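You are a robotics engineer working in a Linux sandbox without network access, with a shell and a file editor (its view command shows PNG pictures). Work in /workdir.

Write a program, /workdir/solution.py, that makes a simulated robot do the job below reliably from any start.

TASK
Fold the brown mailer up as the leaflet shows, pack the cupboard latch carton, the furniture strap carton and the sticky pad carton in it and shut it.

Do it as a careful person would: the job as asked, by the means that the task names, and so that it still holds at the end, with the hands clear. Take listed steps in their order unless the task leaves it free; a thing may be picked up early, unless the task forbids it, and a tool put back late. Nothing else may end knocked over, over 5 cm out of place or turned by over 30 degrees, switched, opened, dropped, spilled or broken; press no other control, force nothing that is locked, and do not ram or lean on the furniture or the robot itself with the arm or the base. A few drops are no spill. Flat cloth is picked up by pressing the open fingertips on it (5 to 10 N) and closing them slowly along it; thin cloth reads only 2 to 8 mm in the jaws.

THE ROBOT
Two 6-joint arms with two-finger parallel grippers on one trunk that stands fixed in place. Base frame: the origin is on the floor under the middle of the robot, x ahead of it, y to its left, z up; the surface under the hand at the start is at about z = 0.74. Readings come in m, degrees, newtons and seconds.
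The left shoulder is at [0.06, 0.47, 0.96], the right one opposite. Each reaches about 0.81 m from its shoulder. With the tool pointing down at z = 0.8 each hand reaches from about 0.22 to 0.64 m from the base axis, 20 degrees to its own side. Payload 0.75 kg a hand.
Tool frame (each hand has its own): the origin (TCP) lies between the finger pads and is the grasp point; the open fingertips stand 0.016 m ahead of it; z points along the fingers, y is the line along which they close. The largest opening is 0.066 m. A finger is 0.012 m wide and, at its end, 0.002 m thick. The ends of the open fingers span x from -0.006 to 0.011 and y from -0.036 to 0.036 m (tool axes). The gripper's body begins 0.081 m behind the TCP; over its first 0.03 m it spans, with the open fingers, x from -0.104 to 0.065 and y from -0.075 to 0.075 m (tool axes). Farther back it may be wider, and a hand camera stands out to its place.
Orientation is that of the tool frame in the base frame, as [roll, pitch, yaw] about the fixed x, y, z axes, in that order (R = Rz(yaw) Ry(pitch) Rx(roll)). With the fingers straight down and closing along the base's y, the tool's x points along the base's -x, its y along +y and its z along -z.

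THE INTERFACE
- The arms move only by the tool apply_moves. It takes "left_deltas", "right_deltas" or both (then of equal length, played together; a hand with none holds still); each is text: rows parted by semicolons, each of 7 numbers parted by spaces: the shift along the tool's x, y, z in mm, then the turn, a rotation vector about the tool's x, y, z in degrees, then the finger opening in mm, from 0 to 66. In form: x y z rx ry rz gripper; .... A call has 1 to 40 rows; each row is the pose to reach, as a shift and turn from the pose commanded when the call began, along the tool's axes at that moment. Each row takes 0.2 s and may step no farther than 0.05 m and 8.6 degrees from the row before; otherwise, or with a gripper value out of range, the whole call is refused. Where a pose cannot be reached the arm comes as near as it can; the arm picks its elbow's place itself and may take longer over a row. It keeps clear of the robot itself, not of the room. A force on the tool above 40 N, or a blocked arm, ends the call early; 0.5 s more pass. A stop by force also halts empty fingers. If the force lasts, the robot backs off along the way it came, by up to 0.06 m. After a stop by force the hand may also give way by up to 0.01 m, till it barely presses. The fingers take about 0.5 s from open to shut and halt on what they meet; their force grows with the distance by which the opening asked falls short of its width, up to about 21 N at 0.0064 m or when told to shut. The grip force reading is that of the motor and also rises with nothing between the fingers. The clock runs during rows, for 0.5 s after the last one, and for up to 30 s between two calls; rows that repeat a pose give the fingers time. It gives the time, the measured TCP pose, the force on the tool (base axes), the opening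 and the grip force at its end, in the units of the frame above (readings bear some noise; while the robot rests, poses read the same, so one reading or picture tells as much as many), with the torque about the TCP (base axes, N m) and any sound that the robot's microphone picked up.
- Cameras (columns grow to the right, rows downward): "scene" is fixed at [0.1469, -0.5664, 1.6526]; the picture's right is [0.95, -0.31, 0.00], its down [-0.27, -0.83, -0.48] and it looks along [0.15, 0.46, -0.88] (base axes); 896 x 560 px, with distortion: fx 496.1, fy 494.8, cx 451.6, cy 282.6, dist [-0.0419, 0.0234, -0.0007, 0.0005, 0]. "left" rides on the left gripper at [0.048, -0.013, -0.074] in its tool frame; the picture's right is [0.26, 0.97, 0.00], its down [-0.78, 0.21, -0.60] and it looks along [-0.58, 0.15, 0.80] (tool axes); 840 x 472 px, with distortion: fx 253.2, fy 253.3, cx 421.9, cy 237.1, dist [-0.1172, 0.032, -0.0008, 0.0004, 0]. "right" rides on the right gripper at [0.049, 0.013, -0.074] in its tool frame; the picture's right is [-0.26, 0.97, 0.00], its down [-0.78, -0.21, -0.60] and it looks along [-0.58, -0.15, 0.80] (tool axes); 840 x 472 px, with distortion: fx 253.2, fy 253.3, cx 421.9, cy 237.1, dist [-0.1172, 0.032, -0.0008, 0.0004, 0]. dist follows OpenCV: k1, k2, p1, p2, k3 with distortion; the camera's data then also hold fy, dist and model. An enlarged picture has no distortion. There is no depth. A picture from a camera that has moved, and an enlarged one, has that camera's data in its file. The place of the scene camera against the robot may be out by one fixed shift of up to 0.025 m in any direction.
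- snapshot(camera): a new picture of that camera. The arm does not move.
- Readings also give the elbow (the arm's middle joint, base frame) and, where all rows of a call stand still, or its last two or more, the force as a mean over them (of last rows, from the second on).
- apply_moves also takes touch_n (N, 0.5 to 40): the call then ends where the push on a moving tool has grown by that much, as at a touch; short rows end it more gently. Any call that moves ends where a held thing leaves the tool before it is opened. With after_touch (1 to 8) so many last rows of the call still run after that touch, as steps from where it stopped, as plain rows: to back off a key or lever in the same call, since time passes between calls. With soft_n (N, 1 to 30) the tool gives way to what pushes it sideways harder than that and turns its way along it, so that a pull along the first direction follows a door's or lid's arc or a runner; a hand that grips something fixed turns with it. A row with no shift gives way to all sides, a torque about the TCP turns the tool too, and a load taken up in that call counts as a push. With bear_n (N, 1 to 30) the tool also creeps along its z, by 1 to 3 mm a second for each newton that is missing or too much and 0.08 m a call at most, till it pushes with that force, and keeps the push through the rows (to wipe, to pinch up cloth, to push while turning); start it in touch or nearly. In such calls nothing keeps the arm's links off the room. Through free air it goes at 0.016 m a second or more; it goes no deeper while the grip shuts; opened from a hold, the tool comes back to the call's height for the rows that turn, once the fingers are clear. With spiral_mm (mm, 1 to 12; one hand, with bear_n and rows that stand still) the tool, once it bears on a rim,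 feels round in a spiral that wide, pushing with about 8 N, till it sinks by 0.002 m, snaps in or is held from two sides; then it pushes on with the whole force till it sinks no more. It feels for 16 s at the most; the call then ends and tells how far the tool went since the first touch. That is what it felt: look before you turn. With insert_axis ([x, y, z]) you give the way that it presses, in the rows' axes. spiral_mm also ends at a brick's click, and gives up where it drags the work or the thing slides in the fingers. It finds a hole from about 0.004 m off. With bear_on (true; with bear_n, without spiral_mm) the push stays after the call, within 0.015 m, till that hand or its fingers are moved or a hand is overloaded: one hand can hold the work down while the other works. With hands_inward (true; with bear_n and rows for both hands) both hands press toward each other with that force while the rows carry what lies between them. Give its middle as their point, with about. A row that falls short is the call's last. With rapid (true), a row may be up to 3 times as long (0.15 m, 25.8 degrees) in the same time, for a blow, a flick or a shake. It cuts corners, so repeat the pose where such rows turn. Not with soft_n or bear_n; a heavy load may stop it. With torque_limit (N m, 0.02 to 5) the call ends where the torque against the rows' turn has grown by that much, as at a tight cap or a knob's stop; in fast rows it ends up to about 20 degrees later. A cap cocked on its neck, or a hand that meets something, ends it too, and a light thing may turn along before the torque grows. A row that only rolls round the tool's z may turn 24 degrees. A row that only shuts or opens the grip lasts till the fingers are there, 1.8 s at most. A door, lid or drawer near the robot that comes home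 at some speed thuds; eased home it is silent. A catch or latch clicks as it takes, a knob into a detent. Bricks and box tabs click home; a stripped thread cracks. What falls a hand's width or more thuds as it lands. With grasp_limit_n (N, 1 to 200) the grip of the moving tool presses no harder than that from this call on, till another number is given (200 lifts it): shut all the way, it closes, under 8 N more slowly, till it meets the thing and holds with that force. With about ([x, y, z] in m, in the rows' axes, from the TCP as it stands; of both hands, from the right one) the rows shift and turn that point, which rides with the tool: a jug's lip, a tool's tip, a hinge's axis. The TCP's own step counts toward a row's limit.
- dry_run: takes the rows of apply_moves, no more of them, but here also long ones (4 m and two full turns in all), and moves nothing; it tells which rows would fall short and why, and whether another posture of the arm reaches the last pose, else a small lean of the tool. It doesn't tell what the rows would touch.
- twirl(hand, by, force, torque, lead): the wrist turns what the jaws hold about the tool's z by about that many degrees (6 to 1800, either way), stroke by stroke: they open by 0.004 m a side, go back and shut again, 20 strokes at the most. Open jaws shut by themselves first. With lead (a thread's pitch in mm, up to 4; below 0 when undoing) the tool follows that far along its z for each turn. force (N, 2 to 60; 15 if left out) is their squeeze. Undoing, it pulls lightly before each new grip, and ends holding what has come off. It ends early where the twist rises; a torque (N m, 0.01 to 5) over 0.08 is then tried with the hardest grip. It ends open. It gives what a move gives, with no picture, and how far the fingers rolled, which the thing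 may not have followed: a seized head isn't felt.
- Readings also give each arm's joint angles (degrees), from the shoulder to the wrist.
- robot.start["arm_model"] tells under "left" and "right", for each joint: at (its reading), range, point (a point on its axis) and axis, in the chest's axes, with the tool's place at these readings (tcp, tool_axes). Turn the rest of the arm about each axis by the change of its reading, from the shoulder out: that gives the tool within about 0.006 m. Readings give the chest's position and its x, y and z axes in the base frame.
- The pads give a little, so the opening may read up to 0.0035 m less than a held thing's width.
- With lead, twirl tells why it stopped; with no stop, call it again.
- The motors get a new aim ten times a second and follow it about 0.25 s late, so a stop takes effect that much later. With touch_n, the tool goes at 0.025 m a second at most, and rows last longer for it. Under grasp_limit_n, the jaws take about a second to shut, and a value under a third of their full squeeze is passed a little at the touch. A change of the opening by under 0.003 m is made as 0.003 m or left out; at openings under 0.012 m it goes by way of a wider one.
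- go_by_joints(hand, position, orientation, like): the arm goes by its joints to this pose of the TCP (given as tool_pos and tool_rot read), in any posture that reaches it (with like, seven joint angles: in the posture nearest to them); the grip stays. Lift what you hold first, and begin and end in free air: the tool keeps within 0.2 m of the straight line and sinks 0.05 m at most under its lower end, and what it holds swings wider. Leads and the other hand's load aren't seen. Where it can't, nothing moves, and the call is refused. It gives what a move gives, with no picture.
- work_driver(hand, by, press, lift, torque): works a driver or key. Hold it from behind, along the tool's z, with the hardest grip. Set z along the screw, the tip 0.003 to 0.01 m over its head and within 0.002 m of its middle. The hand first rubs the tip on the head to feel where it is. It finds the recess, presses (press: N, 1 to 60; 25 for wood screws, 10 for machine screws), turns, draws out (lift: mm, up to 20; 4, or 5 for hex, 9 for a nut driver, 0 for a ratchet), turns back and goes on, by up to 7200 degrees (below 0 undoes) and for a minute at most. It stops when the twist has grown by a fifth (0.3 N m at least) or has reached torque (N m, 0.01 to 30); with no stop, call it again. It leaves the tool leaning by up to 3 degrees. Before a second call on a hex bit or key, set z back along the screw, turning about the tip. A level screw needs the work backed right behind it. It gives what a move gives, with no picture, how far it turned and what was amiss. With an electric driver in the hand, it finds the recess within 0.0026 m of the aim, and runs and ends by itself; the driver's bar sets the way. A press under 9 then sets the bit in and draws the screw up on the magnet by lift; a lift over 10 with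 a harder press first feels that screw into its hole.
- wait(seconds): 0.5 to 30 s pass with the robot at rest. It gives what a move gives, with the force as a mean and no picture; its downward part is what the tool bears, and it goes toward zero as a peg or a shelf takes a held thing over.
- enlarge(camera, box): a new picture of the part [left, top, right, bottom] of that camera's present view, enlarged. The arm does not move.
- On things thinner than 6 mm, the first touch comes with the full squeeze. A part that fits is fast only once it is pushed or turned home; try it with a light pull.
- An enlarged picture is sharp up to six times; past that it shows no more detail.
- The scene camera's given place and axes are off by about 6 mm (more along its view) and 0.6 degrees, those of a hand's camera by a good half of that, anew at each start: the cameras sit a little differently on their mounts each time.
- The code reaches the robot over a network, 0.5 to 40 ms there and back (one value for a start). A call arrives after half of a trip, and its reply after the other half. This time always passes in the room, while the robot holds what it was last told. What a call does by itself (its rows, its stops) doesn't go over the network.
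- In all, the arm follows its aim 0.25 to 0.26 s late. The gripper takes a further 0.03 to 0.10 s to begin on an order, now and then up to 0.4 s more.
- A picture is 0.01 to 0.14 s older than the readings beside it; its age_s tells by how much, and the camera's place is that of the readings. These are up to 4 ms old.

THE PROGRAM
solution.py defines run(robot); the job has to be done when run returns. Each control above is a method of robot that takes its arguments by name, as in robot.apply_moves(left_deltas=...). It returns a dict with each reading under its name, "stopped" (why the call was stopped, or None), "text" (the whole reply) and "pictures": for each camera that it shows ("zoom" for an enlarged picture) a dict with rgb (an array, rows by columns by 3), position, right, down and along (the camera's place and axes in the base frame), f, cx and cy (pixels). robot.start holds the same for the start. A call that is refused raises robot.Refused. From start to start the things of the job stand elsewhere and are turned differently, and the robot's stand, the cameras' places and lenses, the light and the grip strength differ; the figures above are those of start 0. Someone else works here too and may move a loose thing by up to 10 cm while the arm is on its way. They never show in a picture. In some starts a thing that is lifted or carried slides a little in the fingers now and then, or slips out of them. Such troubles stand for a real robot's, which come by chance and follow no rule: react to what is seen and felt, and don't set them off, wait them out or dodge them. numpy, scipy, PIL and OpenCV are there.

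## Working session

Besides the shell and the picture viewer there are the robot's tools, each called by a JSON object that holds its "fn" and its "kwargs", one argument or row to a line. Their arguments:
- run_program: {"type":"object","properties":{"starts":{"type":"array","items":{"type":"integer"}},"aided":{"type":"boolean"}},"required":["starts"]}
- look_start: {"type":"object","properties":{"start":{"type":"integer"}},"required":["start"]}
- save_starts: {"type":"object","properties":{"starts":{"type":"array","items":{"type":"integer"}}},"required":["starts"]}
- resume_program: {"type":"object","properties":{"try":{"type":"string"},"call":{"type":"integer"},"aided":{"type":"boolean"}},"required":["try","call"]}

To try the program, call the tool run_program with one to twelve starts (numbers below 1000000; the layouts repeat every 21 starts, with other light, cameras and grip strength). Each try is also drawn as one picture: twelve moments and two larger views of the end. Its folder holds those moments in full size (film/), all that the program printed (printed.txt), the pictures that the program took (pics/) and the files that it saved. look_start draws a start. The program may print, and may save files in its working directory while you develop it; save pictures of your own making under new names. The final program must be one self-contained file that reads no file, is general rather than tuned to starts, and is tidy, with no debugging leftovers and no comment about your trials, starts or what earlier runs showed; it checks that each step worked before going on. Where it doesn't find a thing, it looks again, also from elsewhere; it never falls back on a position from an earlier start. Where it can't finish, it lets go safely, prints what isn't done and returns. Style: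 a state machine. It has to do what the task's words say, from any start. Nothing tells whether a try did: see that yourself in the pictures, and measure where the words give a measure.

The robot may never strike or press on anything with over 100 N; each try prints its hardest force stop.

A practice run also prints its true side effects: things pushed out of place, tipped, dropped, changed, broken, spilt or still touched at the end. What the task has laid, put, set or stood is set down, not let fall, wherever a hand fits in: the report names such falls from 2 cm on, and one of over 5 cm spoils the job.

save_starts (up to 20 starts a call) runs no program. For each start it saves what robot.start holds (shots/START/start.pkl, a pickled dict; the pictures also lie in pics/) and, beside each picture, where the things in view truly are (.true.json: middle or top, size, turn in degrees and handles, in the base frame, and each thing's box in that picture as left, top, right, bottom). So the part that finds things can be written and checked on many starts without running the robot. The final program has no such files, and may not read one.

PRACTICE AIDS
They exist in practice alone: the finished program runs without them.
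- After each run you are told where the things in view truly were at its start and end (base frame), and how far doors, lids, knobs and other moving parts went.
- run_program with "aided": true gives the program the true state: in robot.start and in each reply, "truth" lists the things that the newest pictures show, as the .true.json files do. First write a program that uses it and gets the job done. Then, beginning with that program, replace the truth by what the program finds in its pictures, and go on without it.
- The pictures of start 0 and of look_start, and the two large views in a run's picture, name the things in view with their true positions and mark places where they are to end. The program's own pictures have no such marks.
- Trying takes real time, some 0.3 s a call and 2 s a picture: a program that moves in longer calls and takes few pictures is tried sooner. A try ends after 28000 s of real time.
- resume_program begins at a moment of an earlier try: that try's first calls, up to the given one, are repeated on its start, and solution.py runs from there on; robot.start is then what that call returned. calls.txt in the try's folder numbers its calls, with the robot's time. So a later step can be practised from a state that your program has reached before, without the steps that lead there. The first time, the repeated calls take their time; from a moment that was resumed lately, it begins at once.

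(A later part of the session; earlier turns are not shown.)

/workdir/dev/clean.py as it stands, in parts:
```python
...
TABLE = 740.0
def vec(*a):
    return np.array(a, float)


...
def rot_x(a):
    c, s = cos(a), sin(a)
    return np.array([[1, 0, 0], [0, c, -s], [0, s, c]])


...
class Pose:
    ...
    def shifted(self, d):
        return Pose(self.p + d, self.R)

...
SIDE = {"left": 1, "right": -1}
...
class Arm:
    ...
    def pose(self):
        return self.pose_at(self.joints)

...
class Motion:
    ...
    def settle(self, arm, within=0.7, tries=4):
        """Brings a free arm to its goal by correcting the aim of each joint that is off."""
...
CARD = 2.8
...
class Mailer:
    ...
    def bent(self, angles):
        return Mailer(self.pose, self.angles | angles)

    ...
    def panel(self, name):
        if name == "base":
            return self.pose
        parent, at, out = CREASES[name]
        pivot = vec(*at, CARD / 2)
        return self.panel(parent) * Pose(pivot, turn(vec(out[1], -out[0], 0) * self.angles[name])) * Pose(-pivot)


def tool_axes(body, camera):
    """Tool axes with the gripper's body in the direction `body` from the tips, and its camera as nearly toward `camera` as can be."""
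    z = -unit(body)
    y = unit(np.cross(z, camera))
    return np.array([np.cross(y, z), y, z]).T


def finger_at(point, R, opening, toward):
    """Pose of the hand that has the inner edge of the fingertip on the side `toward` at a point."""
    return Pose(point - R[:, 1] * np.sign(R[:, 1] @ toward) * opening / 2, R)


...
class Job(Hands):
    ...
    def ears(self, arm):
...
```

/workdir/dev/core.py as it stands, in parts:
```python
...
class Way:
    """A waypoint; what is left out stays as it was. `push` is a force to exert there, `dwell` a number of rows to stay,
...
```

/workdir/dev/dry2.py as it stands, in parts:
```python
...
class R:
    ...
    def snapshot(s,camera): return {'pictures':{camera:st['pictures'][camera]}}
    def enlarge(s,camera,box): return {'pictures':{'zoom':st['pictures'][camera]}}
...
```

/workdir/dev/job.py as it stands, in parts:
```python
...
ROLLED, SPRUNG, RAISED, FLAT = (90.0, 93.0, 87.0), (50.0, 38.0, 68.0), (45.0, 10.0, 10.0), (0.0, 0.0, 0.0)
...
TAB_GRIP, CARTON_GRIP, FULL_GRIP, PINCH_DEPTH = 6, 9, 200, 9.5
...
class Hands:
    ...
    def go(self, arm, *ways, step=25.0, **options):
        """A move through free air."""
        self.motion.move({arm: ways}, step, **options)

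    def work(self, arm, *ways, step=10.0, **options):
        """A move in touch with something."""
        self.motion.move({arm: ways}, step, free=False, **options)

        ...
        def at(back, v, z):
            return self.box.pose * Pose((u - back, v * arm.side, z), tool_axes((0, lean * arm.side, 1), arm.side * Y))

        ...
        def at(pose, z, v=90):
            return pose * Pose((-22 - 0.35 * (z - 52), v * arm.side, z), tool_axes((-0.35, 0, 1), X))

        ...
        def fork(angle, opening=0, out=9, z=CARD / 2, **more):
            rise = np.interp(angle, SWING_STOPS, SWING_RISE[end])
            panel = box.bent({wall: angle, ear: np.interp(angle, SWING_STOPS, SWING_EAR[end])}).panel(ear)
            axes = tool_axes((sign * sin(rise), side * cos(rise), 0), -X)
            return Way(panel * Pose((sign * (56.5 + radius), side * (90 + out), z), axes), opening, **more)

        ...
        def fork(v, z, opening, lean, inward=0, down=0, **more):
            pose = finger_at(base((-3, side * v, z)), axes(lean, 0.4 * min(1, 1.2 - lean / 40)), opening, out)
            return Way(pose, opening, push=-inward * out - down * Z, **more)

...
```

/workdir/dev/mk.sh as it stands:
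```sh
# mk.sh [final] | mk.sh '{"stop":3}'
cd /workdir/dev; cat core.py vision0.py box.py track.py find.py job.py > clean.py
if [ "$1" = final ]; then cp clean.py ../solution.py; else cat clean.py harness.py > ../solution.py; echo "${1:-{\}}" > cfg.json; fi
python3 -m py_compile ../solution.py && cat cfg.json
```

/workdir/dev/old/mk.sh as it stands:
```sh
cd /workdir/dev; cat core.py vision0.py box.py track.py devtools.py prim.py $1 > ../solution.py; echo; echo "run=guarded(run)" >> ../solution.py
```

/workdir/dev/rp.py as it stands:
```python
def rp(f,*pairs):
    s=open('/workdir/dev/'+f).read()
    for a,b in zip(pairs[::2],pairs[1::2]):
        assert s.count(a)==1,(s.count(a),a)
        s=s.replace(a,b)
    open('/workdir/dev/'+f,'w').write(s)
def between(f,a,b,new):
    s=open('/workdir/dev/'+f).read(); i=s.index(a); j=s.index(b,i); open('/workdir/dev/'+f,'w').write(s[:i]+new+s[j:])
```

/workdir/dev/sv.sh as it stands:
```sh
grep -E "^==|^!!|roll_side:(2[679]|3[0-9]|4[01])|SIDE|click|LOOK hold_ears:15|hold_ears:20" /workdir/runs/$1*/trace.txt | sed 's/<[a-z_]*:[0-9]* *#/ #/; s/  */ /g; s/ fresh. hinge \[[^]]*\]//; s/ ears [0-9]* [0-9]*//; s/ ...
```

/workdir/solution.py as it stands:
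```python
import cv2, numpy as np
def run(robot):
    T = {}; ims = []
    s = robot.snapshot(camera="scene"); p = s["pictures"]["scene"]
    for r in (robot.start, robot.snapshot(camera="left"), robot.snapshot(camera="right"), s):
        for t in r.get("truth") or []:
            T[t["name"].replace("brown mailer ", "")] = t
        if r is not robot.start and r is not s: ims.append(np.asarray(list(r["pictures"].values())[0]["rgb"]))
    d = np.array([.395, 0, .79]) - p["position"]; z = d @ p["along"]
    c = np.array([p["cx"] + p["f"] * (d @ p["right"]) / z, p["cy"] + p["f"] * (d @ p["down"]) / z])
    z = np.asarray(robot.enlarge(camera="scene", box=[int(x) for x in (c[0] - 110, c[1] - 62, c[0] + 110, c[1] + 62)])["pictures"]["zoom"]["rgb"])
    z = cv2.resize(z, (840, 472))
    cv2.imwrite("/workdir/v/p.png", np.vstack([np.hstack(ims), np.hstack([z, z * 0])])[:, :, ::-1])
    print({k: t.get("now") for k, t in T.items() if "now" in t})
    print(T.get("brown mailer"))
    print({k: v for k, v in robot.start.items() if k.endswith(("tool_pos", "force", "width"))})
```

View /workdir/v/p.png

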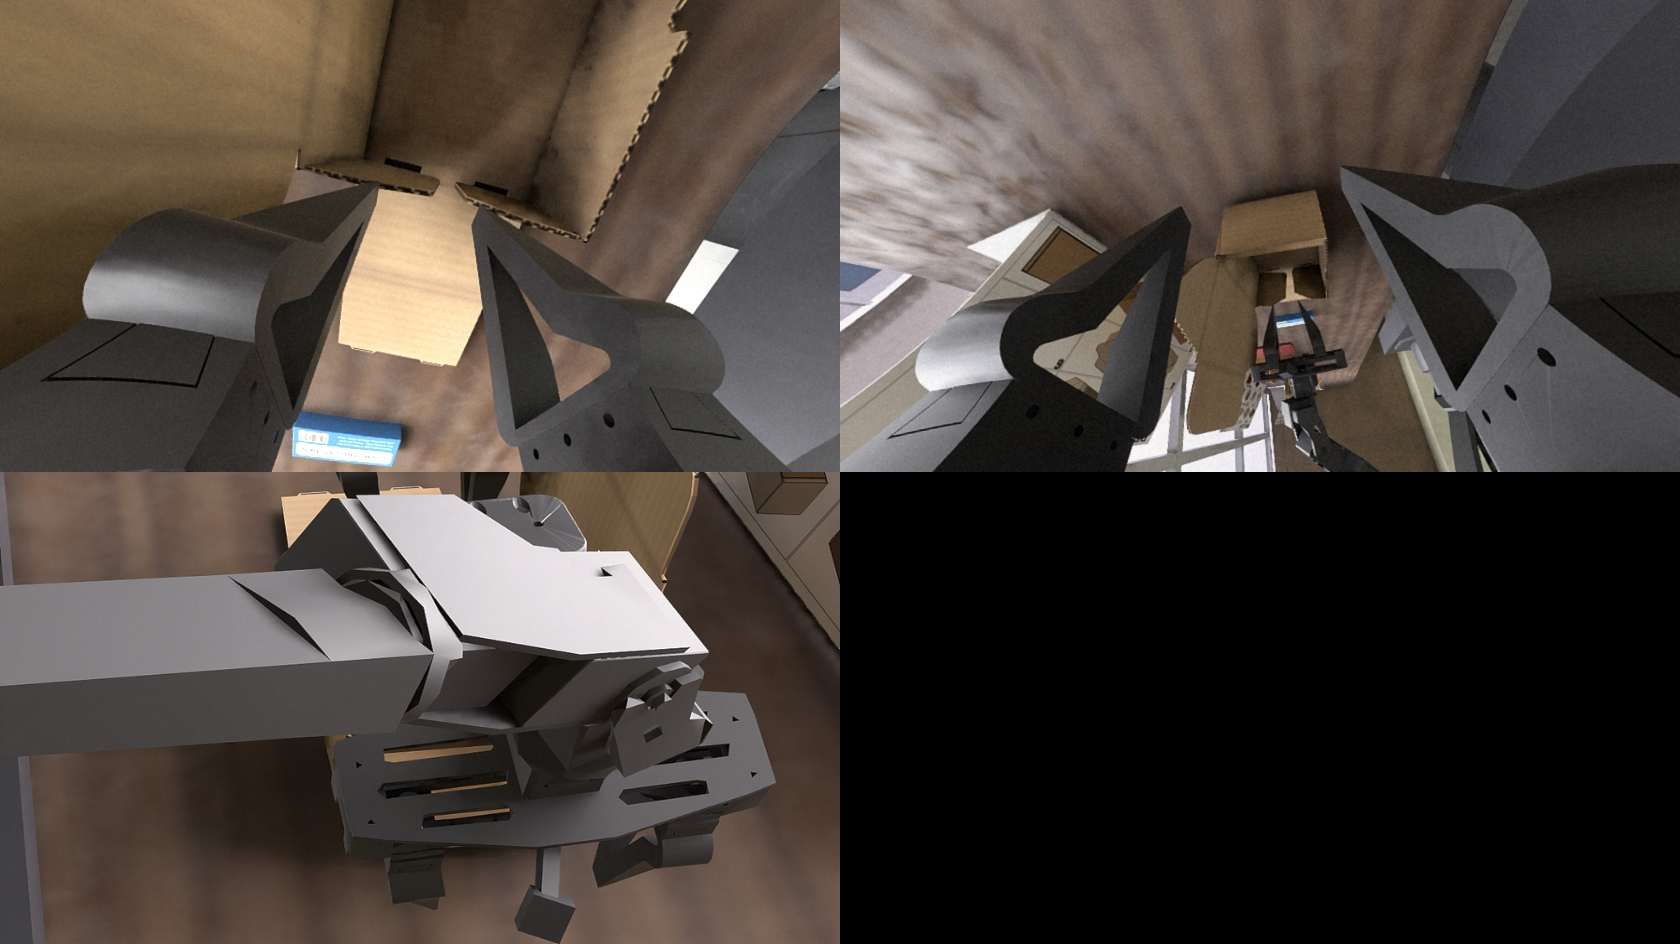

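```bash
cp /workdir/dev/final_v1.py /workdir/solution.py; cd /workdir/runs; f=068_start3/trace.txt; awk '/roll_side:40 +#399/,/== fold the tuck/' $f | grep -v "travel\|recover" | sed 's/<[a-z_]*:[0-9]* *#/ #/; s/  */ /g' | cut -c1-170 | head -24; for r in 070_start54 070_start57; do echo "# $r"; awk '/== fold the right side/,/== fold the left side/' $r/trace.txt | grep -v "travel\|recover\|lift_edge\|raise_side:1[356]" | sed 's/<[a-z_]*:[0-9]* *#/ #/; s/  */ /g' | cut -c1-170 | awk '/roll_side:29/{p=1} p' | head -32; done
```

```text
# 070_start54
 roll_side:29 #349 r tip [ -4.8 -76.3 20. ] err [-1.8 1.9 -1.2] F [-3 -4 3] w46.2
 TEXT stopped in row 8 (right hand): the held thing left the tool; the commanded pose is now the measured one
 roll_side:31 #351 r tip [ -1.4 -86.1 25. ] err [1.6 1.5 4. ] F [ 2 5 -3] w17.8
 roll_side:32 #352 r tip [ -3.2 -85.9 20.8] err [-0.2 4.1 5.8] F [ 0 1 10] w14.5
 roll_side:34 #353 r tip [ -2.8 -86.8 20. ] err [0.2 3.2 5. ] F [-2 -2 15] w8.9
 roll_side:35 #354 r tip [ -1.2 -80.2 25.5] err [1.8 2.9 7.3] F [-2 -5 2] w29.7
 roll_side:31 #355 r tip [ -0.7 -86. 26.8] err [2.3 1.6 5.9] F [ 3 5 -2] w17.2
 roll_side:32 #356 r tip [ -2.1 -86.3 21.6] err [0.9 3.7 6.6] F [ 0 2 10] w11.6
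 roll_side:34 #357 r tip [ -2. -86.7 21.3] err [1. 3.3 6.3] F [ 1 1 16] w8.9
 roll_side:35 #358 r tip [ -1.9 -78.9 25.6] err [1.1 4.2 7.4] F [-2 -5 2] w30.4
 TEXT stopped in row 7 (right hand): the held thing left the tool; the commanded pose is now the measured one
 roll_side:31 #360 r tip [ -1.8 -84.3 27.7] err [1.2 3.3 6.7] F [ 2 4 -2] w16.2
 roll_side:32 #361 r tip [ -2.8 -84.5 21. ] err [0.2 5.5 6. ] F [ 1 3 10] w15.8
 roll_side:34 #362 r tip [ -2.6 -86. 20.5] err [0.4 4. 5.5] F [ 2 3 15] w8.9
 roll_side:35 #363 r tip [ -1.9 -78.7 25.4] err [1.1 4.4 7.2] F [-2 -4 2] w30.0
 roll_side:38 #364 r tip [ -0.8 -85.3 96.6] err [2.2 0.7 6.6] F [ 1 0 -3] w36.0
 roll_side:39 #365 r tip [ -1.2 -75.1 90.9] err [1.8 3.9 8.9] F [-2 -1 2] w0.0
 roll_side:40 #366 r tip [ -1.3 -76.6 72.5] err [1.7 2.4 4.5] F [-1 -1 24] w0.0
 roll_side:41 #367 r tip [ -0.6 -149.6 124.2] err [2.4 0.4 4.2] F [ 4 3 -4] w0.0
 release:6 #369 l tip [ 3.7 115.1 145. ] err [ 2.7 -1.3 8.4] F [ 0 -1 -4] w34.3
!! the tabs of the right side have not clicked
 [f91] dB -5.8 -1.9 0.7 z0 t0 row=90(51) rwt=93(48) riw=87(66)
== fold the right side ck07_378.pkl t589 real602
 LOOK side:5 p93 [392.3 -6.5] 0.3 612/761 571/783 555/829 615/760 567/783 556/829 | dB -6.7 1.5 0.3 z0 t0 row=54(51) rwt=46(48) riw=69(66) (4s)
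 hold_ears:4 #382 l tip [ -1.6 87.9 122.3] err [-1.6 -0.1 -5.7] F [-4 4 0] w64.0
 LOOK hold_ears:5<side:11 p95 [393. -6.5] 0.2 359/408 359/408 | dB -6.0 1.5 0.2 z0 t0 fw=77(78) bw=73(73) lfe=88(86) lbe=89(90) (1s)
 press_ears:10 #386 l tip [ 2.8 92.1 75.2] err [ 0.5 1.3 -1.7] F [ 2 -1 2] w61.1
 press_ears:12 #391 l tip [ 1.3 91. 66.8] err [-1. 0.2 -0. ] F [-2 0 14] w60.4
 press_ears:15 #392 l tip [ 0.7 91.9 60.3] err [0.7 1.1 1.3] F [-1 2 15] w34.0
 bear_down:2 #393 l tip [ 0.7 91.6 59.9] err [0.7 0.8 0.9] F [ 0 0 22] w33.3
 bear_down:5 #394 l tip [ 0.9 91.5 59.2] err [0.9 0.7 0.2] F [-2 1 27] w32.7
 LOOK hold_ears:15<side:11 p97 [393.2 -6.9] 0.3 272/338 262/330 | dB -5.8 1.1 0.3 z0 t0 fw=89(89) bw=83(87) lfe=86(85) lbe=92(91) (1s)
# 070_start57
 roll_side:29 #331 r tip [ -5.2 -76.5 19.9] err [-2.2 1.7 -1.3] F [-2 -4 3] w46.9
 TEXT stopped in row 8 (right hand): the held thing left the tool; the commanded pose is now the measured one
 roll_side:31 #333 r tip [ -5.7 -84.1 21.4] err [-2.7 3.5 0.4] F [ 1 3 -5] w15.8
 roll_side:32 #334 r tip [ -5. -85.8 17.5] err [-2. 4.2 2.5] F [0 0 8] w13.3
 roll_side:34 #335 r tip [ -4.6 -87. 17.1] err [-1.6 3. 2.1] F [-1 -1 15] w8.8
 roll_side:35 #336 r tip [ -3.6 -78.4 23.1] err [-0.6 4.7 4.9] F [-3 -4 1] w30.4
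 roll_side:31 #337 r tip [ -1.8 -82.7 26. ] err [1.2 4.9 5.1] F [ 4 7 -3] w17.2
 roll_side:32 #338 r tip [ -2.6 -83.4 20.4] err [0.4 6.6 5.4] F [ 2 4 10] w14.5
 roll_side:34 #339 r tip [ -2.4 -84.3 19.7] err [0.6 5.7 4.7] F [ 1 2 12] w8.8
 roll_side:35 #340 r tip [ -2.6 -77.8 24.3] err [0.4 5.4 6.1] F [-3 -5 2] w30.1
 TEXT stopped in row 7 (right hand): the held thing left the tool; the commanded pose is now the measured one
 roll_side:31 #342 r tip [ -2.9 -81.5 25.5] err [0.1 6.1 4.5] F [ 2 4 -4] w16.7
 roll_side:32 #343 r tip [ -3.7 -82.5 19.6] err [-0.7 7.5 4.6] F [ 1 3 10] w14.5
 roll_side:34 #344 r tip [ -3.7 -83.4 18.8] err [-0.7 6.6 3.8] F [-1 1 14] w8.8
 roll_side:35 #345 r tip [ -3.8 -77. 22.6] err [-0.8 6.1 4.4] F [-3 -4 2] w29.9
 roll_side:38 #346 r tip [ -3.2 -82.4 96.3] err [-0.2 3.6 6.3] F [-1 0 -4] w36.0
 roll_side:39 #347 r tip [ -1.8 -74.8 89.2] err [1.2 4.2 7.2] F [-3 -3 2] w0.0
 roll_side:40 #348 r tip [ -2.2 -76. 72.8] err [0.8 3. 4.8] F [ 0 1 26] w0.0
 roll_side:41 #349 r tip [ -2.8 -148.4 122.6] err [0.2 1.6 2.6] F [ 5 2 -3] w0.0
 release:6 #351 l tip [ 1. 113.9 145.1] err [ 1.3 -2.5 8.7] F [ 1 -1 -4] w34.7
!! the tabs of the right side have not clicked
 [f86] dB 1.0 -4.7 0.0 z0 t0 row=90(51) rwt=93(50) riw=87(64)
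== fold the right side ck07_360.pkl t557 real570
 LOOK side:5 p88 [393.5 -5.2] 1.7 622/724 603/783 602/833 684/768 607/783 601/833 | dB 1.5 1.8 0.7 z0 t0 row=54(51) rwt=45(50) riw=70(64) (4s)
 hold_ears:4 #364 l tip [ -1.2 88.2 125.5] err [-1.2 0.2 -2.5] F [-4 3 0] w65.6
 LOOK hold_ears:5<side:11 p90 [394.1 -5.9] 1.6 385/418 386/419 | dB 2.1 1.1 0.6 z0 t0 fw=77(78) bw=74(74) lfe=90(88) lbe=89(90) (1s)
 press_ears:10 #368 l tip [ 1.7 90.9 76. ] err [-0.3 0.4 -0.6] F [0 0 2] w59.7
 press_ears:12 #373 l tip [ 0.2 89.9 66.8] err [-1.8 -0.6 0.1] F [-3 1 16] w58.8
 press_ears:15 #374 l tip [ 0.2 90.5 59.9] err [0.2 0.1 0.9] F [ 1 0 15] w33.3
 bear_down:2 #375 l tip [ 0.3 91. 59.6] err [0.3 0.5 0.6] F [ 1 -1 22] w33.0
 bear_down:5 #376 l tip [ 0.6 91. 59.4] err [0.5 0.5 0.4] F [ 0 0 30] w32.0
 LOOK hold_ears:15<side:11 p92 [394.4 -5.7] 1.7 305/365 300/373 | dB 2.4 1.3 0.7 z0 t0 fw=90(90) bw=84(87) lfe=87(87) lbe=90(91) (1s)
```

```bash
cd /workdir/dev; cp job.py job_v1.py; cp core.py core_v1.py; ls ../runs/070_start54/ck* ../runs/070_start57/ck* ../runs/068_start3/ck* | xargs -n1 basename | tr '\n' ' '; cat > e.py <<'E'
from rp import *
rp('job.py', '''            self.work(arm, fork(90, 22, 0, -7, step=3), fork(90, 15, 0, -7, 0, 7, dwell=2), step=1, grasp_limit_n=TAB_GRIP)
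            if self.motion.clicks < 2:
                self.work(arm, fork(90, 15, 0, -7, 0, 10, dwell=2), step=3, grasp_limit_n=FULL_GRIP)
''', '''            self.work(arm, fork(90, 22, 0, -7, 0, 3, dwell=2), step=3, grasp_limit_n=FULL_GRIP)
            self.work(arm, Way(dwell=1), fork(90, 13, 0, -7, 0, 9, dwell=2), step=1, grasp_limit_n=TAB_GRIP)
''')
E
python3 e.py; sh mk.sh '{"resume":"070_start54/ck07_3[01]","tries":1,"stop":8,"film":["roll_side:3"],"watch":1}'
```

```text
ck08_325.pkl ck09_405.pkl ck00_0.pkl ck01_39.pkl ck02_92.pkl ck03_132.pkl ck04_186.pkl ck05_231.pkl ck06_259.pkl ck07_288.pkl ck07_378.pkl ck08_415.pkl ck09_472.pkl ck10_497.pkl ck11_523.pkl ck12_549.pkl ck13_577.pkl ck14_603.pkl ck15_631.pkl ck15_674.pkl ck00_0.pkl ck01_39.pkl ck02_81.pkl ck03_121.pkl ck04_174.pkl ck05_219.pkl ck06_247.pkl ck07_275.pkl ck07_360.pkl ck08_402.pkl ck09_462.pkl ck10_487.pkl ck11_513.pkl ck12_539.pkl ck13_567.pkl ck14_595.pkl ck15_622.pkl {"resume":"070_start54/ck07_3[01]","tries":1,"stop":8,"film":["roll_side:3"],"watch":1}
```

```bash
cd /workdir/dev; sh mk.sh '{"resume":"070_start54/ck07_288 070_start57/ck07_275","tries":1,"stop":9,"film":["roll_side:3"],"watch":1}'; cat > sv.sh <<'E'
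for r in "$@"; do for d in /workdir/runs/$r*; do echo "# $d"; grep -v "travel\|recover" $d/trace.txt | awk '/^== |^!!/{print substr($0,1,70)} /roll_side:(3[0-9]|4[0-9])/{sub(/<[a-z_]*:[0-9]* *#[0-9]* /," "); printf "\n%s", $0} /heard/{printf " HEARD"} /SIDE/{sub(/.*SIDE/,""); sub(/fresh.*edge/,""); sub(/ears.*walls/,"W"); printf " |%s", $0}' | sed 's/  */ /g; s/ tip \[[^]]*\]//' | cut -c1-150; done; done
E
```

```text
{"resume":"070_start54/ck07_288 070_start57/ck07_275","tries":1,"stop":9,"film":["roll_side:3"],"watch":1}
```

{"fn": "resume_program", "kwargs": {
  "try": "070_start54",
  "call": 288,
  "aided": true
}}

```text
start 54: the program ran to its end; ended at 673 s after 174 calls; force stops 0; side effects: none; picture: runs/077_start54/film.png
truly, at the start (base frame, m): brown mailer middle [0.324, -0.059, 0.742], turned -61.0 degrees; cupboard latch carton middle [0.29, 0.308, 0.748], turned 138.0 degrees; brown mailer inside top [0.328, -0.057, 0.743], turned -61.0 degrees; furniture strap carton middle [0.458, -0.244, 0.751], turned -105.0 degrees; sticky pad carton middle [0.317, -0.347, 0.748], turned -7.0 degrees; brown mailer left back ear middle [0.345, 0.086, 0.741], turned to 0.0 degrees (shut 90.0, open 0.0); brown mailer back wall middle [0.403, -0.014, 0.741], turned to 0.0 degrees (shut 90.0, open 0.0); brown mailer left outer wall middle [0.261, 0.053, 0.742], turned to -0.0 degrees (shut 90.0, open 0.0); brown mailer left lid wing middle [0.428, 0.124, 0.741], turned to 0.0 degrees (shut 90.0, open 0.0); brown mailer left wall top middle [0.242, 0.086, 0.741], turned to 0.0 degrees (shut 90.0, open 0.0); brown mailer lid middle [0.481, 0.03, 0.741], turned to -0.0 degrees (shut 90.0, open 0.0); brown mailer left inner wall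 middle [0.224, 0.118, 0.741], turned to 0.0 degrees (shut 90.0, open 0.0); brown mailer left front ear middle [0.189, -0.003, 0.742], turned to -0.0 degrees (shut 90.0, open 0.0); brown mailer right front ear middle [0.303, -0.203, 0.742], turned to -0.0 degrees (shut 90.0, open 0.0); brown mailer front wall middle [0.245, -0.103, 0.742], turned to -0.0 degrees (shut 90.0, open 0.0); brown mailer right back ear middle [0.459, -0.115, 0.741], turned to 0.0 degrees (shut 90.0, open 0.0)
truly, at the end (base frame, m): brown mailer middle [0.407, -0.001, 0.741], turned -91.0 degrees; cupboard latch carton middle [0.294, 0.36, 0.748], turned 180.0 degrees; furniture strap carton middle [0.457, -0.36, 0.748], turned 179.0 degrees; sticky pad carton middle [0.317, -0.347, 0.748], turned -7.0 degrees; brown mailer right lid wing middle [0.464, -0.11, 0.865], turned to 0.0 degrees (shut 90.0, open 0.0); brown mailer left lid wing middle [0.469, 0.105, 0.865], turned to -1.5 degrees (shut 90.0, open 0.0); brown mailer right wall top middle [0.405, -0.091, 0.81], turned to 93.6 degrees (shut 90.0, open 0.0); brown mailer left wall top middle [0.409, 0.089, 0.81], turned to 93.4 degrees (shut 90.0, open 0.0); brown mailer right outer wall middle [0.405, -0.095, 0.776], turned to 89.6 degrees (shut 90.0, open 0.0); brown mailer left outer wall middle [0.409, 0.092, 0.776], turned to 89.6 degrees (shut 90.0, open 0.0); brown mailer left front ear middle [0.377, 0.09, 0.775], turned to 89.5 degrees (shut 90.0, open 0.0); brown mailer right front ear middle [0.373, -0.091, 0.775], turned to 89.5 degrees (shut 90.0, open 0.0); brown mailer right inner wall middle [0.405, -0.088, 0.776], turned to 85.8 degrees (shut 90.0, open 0.0); brown mailer left inner wall middle [0.409, 0.085,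 0.776], turned to 86.0 degrees (shut 90.0, open 0.0); brown mailer right back ear middle [0.437, -0.092, 0.775], turned to 89.5 degrees (shut 90.0, open 0.0); brown mailer left back ear middle [0.44, 0.088, 0.775], turned to 89.5 degrees (shut 90.0, open 0.0)
truly, parts that move: brown mailer left back ear turns from 90 (shut) to 0 (open) degrees: 0 at the start, -62.3 to 172 on the way, 89.5 at the end; brown mailer back wall turns from 90 (shut) to 0 (open) degrees: 0 at the start, 0 to 144.4 on the way, 89.4 at the end; brown mailer left outer wall turns from 90 (shut) to 0 (open) degrees: -0 at the start, -0 to 90.4 on the way, 89.6 at the end; brown mailer left lid wing turns from 90 (shut) to 0 (open) degrees: 0 at the start, -5.2 to 0 on the way, -1.5 at the end; brown mailer left wall top turns from 90 (shut) to 0 (open) degrees: 0 at the start, -0.2 to 100.4 on the way, 93.4 at the end; brown mailer lid turns from 90 (shut) to 0 (open) degrees: -0 at the start, -8.1 to 0.6 on the way, -1.2 at the end; brown mailer left inner wall turns from 90 (shut) to 0 (open) degrees: 0 at the start, 0 to 109.8 on the way, 86 at the end; brown mailer left front ear turns from 90 (shut) to 0 (open) degrees: -0 at the start, -52.1 to 172 on the way, 89.5 at the end
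stopped before fold the tuck flap
```

```bash
cd /workdir/dev; sh sv.sh 077
```

```text
# /workdir/runs/077_start54
== fold the right side ck07_288.pkl t0 real0

 roll_side:31 r err [-1.2 0.9 1.2] F [ 0 2 -3] w17.5 | [ 89.6 70.7 104.4] [-81.4 7.2] W 89 87
 roll_side:32 r err [-0.1 3.1 3.1] F [2 4 0] w8.9 | [ 90.3 67.2 112.8] [-87.1 7.2] W 89 87 HEARD
 roll_side:33 r err [-0.4 3. 3.7] F [ 1 1 11] w9.6 | [ 90.3 80. 100.3] [-87. 5.7] W 89 87
 roll_side:34 r err [1. 3.1 6.7] F [-3 -5 2] w30.0 | [89.7 79.9 99.4] [-85.9 5.8] W 89 87
 roll_side:37 r err [1.1 1. 5.8] F [ 1 1 -3] w36.0 | [89.7 79.9 99.4] [-85.9 5.8] W 89 87
 roll_side:38 r err [1.5 4.3 8.3] F [-2 -3 1] w0.0
 roll_side:39 r err [0. 2.3 1.3] F [ 1 4 19] w0.0 | [89.6 93.3 87. ] [-87. 4.3] W 89 87
 roll_side:40 r err [ 0.4 -0.3 2.9] F [ 3 1 -2] w0.0== fold the left side ck08_385.pkl t572 real160

 roll_side:31 l err [ 2.4 -0.1 1.4] F [ 4 -6 -3] w17.8 | [ 89.5 72.1 101.7] [79.9 7.2] W 89 88
 roll_side:32 l err [ 2.9 -0.7 -0.1] F [ 5 -7 0] w8.9 | [ 90.3 70.3 109.8] [87.1 6.9] W 89 88 HEARD
 roll_side:33 l err [ 0.8 -0.5 -1.9] F [ 2 -4 10] w9.9 | [ 90.3 79.9 100.4] [87. 5.8] W 89 88
 roll_side:34 l err [ 0.5 1.9 -4.5] F [-3 3 -2] w30.0 | [89.7 80. 99.3] [85.9 5.8] W 89 88
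 roll_side:37 l err [ 2.3 1. -0.7] F [ 0 0 -4] w36.0 | [89.7 80. 99.3] [85.9 5.8] W 89 88
 roll_side:38 l err [-0.7 -0.4 0.6] F [-3 3 2] w0.0
 roll_side:39 l err [ 0.5 -0.4 0.4] F [-2 1 24] w0.0 | [90. 94.6 85.7] [87. 4.1] W 89 88
 roll_side:40 l err [0.6 0. 0. ] F [ 5 -2 -3] w0.0== fold the tuck flap ck09_462.pkl t673 real299
== end t673 real299
```

```bash
cd /workdir/dev; cat > probe.py <<'E'
import cv2, numpy as np
def run(robot):
    T = {}; ims = []
    s = robot.snapshot(camera="scene"); p = s["pictures"]["scene"]
    for r in (robot.start, robot.snapshot(camera="left"), robot.snapshot(camera="right"), s):
        for t in r.get("truth") or []:
            T[t["name"].replace("brown mailer ", "")] = t
        if r is not robot.start and r is not s: ims.append(np.asarray(list(r["pictures"].values())[0]["rgb"]))
    d = np.array([.395, .2, .76]) - p["position"]; z = d @ p["along"]
    c = np.array([p["cx"] + p["f"] * (d @ p["right"]) / z, p["cy"] + p["f"] * (d @ p["down"]) / z])
    z = np.asarray(robot.enlarge(camera="scene", box=[int(x) for x in (c[0] - 70, c[1] - 40, c[0] + 70, c[1] + 40)])["pictures"]["zoom"]["rgb"])
    z = cv2.resize(z, (840, 472))
    cv2.imwrite("/workdir/v/p.png", np.hstack([ims[0], z])[:, :, ::-1])
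    print({k: t.get("now") for k, t in T.items() if "now" in t})
    print(T.get("brown mailer"))
    print({k: v for k, v in robot.start.items() if k.endswith(("tool_pos", "force", "width"))})
E
cp probe.py ../solution.py
```

```text
(no output)
```

{"fn": "resume_program", "kwargs": {
  "try": "072_start213",
  "call": 413,
  "aided": true
}}

```text
start 213: the program ran to its end; ended at 629 s after 4 calls; force stops 0; side effects: mailer right side is still touched; mailer right inner is still touched; picture: runs/078_start213/film.png
truly, at the start (base frame, m): brown mailer middle [0.341, -0.025, 0.741], turned -116.0 degrees; cupboard latch carton middle [0.358, 0.362, 0.748], turned 123.0 degrees; brown mailer inside top [0.345, -0.027, 0.743], turned -116.0 degrees; furniture strap carton middle [0.34, -0.331, 0.748], turned -56.0 degrees; sticky pad carton middle [0.497, -0.289, 0.748], turned -96.0 degrees; brown mailer right lid wing middle [0.455, -0.201, 0.741], turned to 0.0 degrees (shut 90.0, open 0.0); brown mailer right back ear middle [0.371, -0.168, 0.741], turned to 0.0 degrees (shut 90.0, open 0.0); brown mailer left front ear middle [0.312, 0.118, 0.741], turned to -0.0 degrees (shut 90.0, open 0.0); brown mailer left outer wall middle [0.398, 0.09, 0.741], turned to -0.0 degrees (shut 90.0, open 0.0); brown mailer right inner wall middle [0.251, -0.207, 0.741], turned to 0.0 degrees (shut 90.0, open 0.0); brown mailer right wall top middle [0.268, -0.174, 0.741], turned to 0.0 degrees (shut 90.0, open 0.0); brown mailer left wall top middle [0.415, 0.124, 0.741], turned to 0.0 degrees (shut 90.0, open 0.0); brown mailer right outer wall middle [0.284, -0.14, 0.741], turned to -0.0 degrees (shut 90.0, open 0.0); brown mailer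 left inner wall middle [0.431, 0.157, 0.741], turned to 0.0 degrees (shut 90.0, open 0.0); brown mailer lid middle [0.503, -0.105, 0.741], turned to -0.0 degrees (shut 90.0, open 0.0); brown mailer front wall middle [0.26, 0.015, 0.741], turned to 0.0 degrees (shut 90.0, open 0.0)
truly, at the end (base frame, m): brown mailer middle [0.401, -0.003, 0.743], turned -91.0 degrees; cupboard latch carton middle [0.354, 0.359, 0.748], turned 180.0 degrees; brown mailer inside top [0.405, -0.003, 0.744], turned -91.0 degrees; furniture strap carton middle [0.334, -0.361, 0.748], turned -1.0 degrees; sticky pad carton middle [0.497, -0.361, 0.748], turned 180.0 degrees; brown mailer right wall top middle [0.4, -0.094, 0.811], turned to 88.5 degrees (shut 90.0, open 0.0); brown mailer right front ear middle [0.368, -0.093, 0.775], turned to 89.5 degrees (shut 90.0, open 0.0); brown mailer right inner wall middle [0.4, -0.091, 0.777], turned to 91.9 degrees (shut 90.0, open 0.0); brown mailer right outer wall middle [0.4, -0.097, 0.776], turned to 89.6 degrees (shut 90.0, open 0.0); brown mailer left inner wall middle [0.405, 0.2, 0.749], turned to -0.3 degrees (shut 90.0, open 0.0); brown mailer right back ear middle [0.433, -0.094, 0.776], turned to 89.5 degrees (shut 90.0, open 0.0); brown mailer left wall top middle [0.404, 0.162, 0.748], turned to -0.7 degrees (shut 90.0, open 0.0); brown mailer front wall middle [0.344, -0.003, 0.777], turned to 88.2 degrees (shut 90.0, open 0.0); brown mailer right lid wing middle [0.463, -0.113, 0.865], turned to 0.0 degrees (shut 90.0, open 0.0); brown mailer left outer wall middle [0.404, 0.125, 0.746], turned to 2.5 degrees (shut 90.0, open 0.0); brown mailer back wall middle [0.459, -0.005, 0.777], turned to 87.7 degrees (shut 90.0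, open 0.0)
truly, parts that move: brown mailer right lid wing turns from 90 (shut) to 0 (open) degrees: 0 at the start, 0 to 0 on the way, 0 at the end; brown mailer right back ear turns from 90 (shut) to 0 (open) degrees: 0 at the start, 0 to 89.5 on the way, 89.5 at the end; brown mailer left front ear turns from 90 (shut) to 0 (open) degrees: -0 at the start, -0 to -0 on the way, -0 at the end; brown mailer left outer wall turns from 90 (shut) to 0 (open) degrees: -0 at the start, -0 to 2.5 on the way, 2.5 at the end; brown mailer right inner wall turns from 90 (shut) to 0 (open) degrees: 0 at the start, 0 to 91.9 on the way, 91.9 at the end; brown mailer right wall top turns from 90 (shut) to 0 (open) degrees: 0 at the start, 0 to 88.5 on the way, 88.5 at the end; brown mailer left wall top turns from 90 (shut) to 0 (open) degrees: 0 at the start, -0.7 to 0 on the way, -0.7 at the end; brown mailer right outer wall turns from 90 (shut) to 0 (open) degrees: -0 at the start, -0 to 89.6 on the way, 89.6 at the end
{'right wall top': 88.5, 'right front ear': 89.5, 'right inner wall': 91.9, 'right outer wall': 89.6, 'left inner wall': -0.3, 'right back ear': 89.5, 'left wall top': -0.7, 'front wall': 88.2, 'right lid wing': 0.0, 'left outer wall': 2.5, 'back wall': 87.7}
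{'name': 'brown mailer', 'centre': [0.401, -0.003, 0.743], 'size': [0.186, 0.113, 0.003], 'yaw': -91.0, 'tilt': 1, 'foot_top_z': [0.74, 0.745]}
{'left_tool_pos': [0.4092, 0.2424, 0.7827], 'left_wrist_force': [-0.5, -1.0, 2.9], 'left_gripper_width': 0.04, 'left_gripper_force': 0.1, 'right_tool_pos': [0.3733, -0.0925, 0.8067], 'right_wrist_force': [1.6, 0.2, 18.3], 'right_gripper_width': 0.0087, 'right_gripper_force': 31.4}
```

View /workdir/v/p.png

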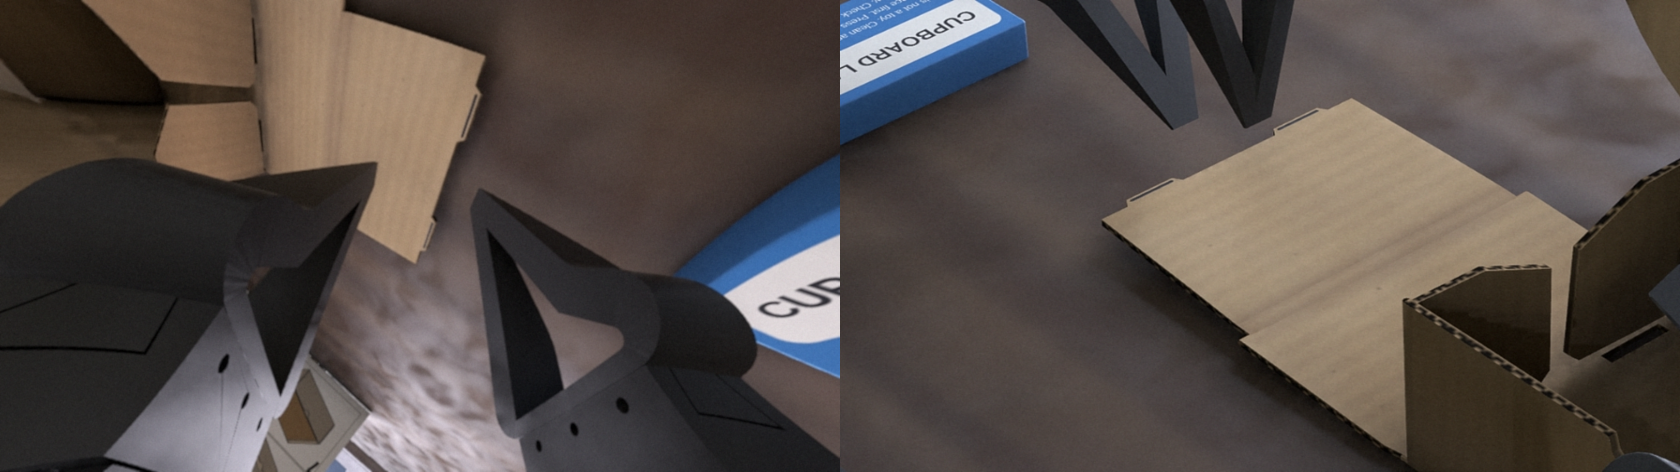

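```bash
cd /workdir/dev; cat > e.py <<'E'
from rp import *
rp('job.py', '''        def at(angle, beyond, below):
            point = box.bent({outer: angle}).panel(inner)((-3, side * (234.8 + beyond), -below))
            axes = box.pose.R @ rot_x(-side * 30) @ tool_axes(Z, -X)
            return Way(finger_at(np.maximum(point, (-np.inf, -np.inf, TABLE + 2.5)), axes, 40, box.pose.R @ Y * side), 40)
''', '''        def at(angle, beyond, below=0, height=None):
            x, y, z = box.bent({outer: angle}).panel(inner)((-3, side * (234.8 + beyond), -below))
            axes = box.pose.R @ rot_x(-side * 30) @ tool_axes(Z, -X)
            return Way(finger_at(vec(x, y, TABLE + height if height else z), axes, 40, box.pose.R @ Y * side), 40)
''', '''        self.go(arm, Way(at(start, 15, 0).pose.shifted(30 * Z), 40, roomy=True), at(start, 15, 9))
        self.motion.settle(arm, within=1.5)
        self.work(arm, at(start, -12, 9), *[at(angle, -14, 6) for angle in (8, 20, 32, 44, 56) if angle > start], step=8)
''', '''        self.go(arm, Way(at(start, 18).pose.shifted(30 * Z), 40, roomy=True), at(start, 18, height=10), at(start, 18, height=3.5))
        self.motion.settle(arm, within=1.5)
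        self.work(arm, at(start, -11, height=3.5), *[at(angle, -14, 6) for angle in (8, 20, 32, 44, 56) if angle > start], step=8)
''', "for angles in (SPRUNG, RAISED, FLAT)])", "for angles in (ROLLED, SPRUNG, RAISED, FLAT)])",
"131 * side, CARD / 2)) for end in ends])", "131 * side, CARD)) for end in ends])")
E
python3 e.py; sh mk.sh '{"tries":4}'
```

```text
{"tries":4}
```

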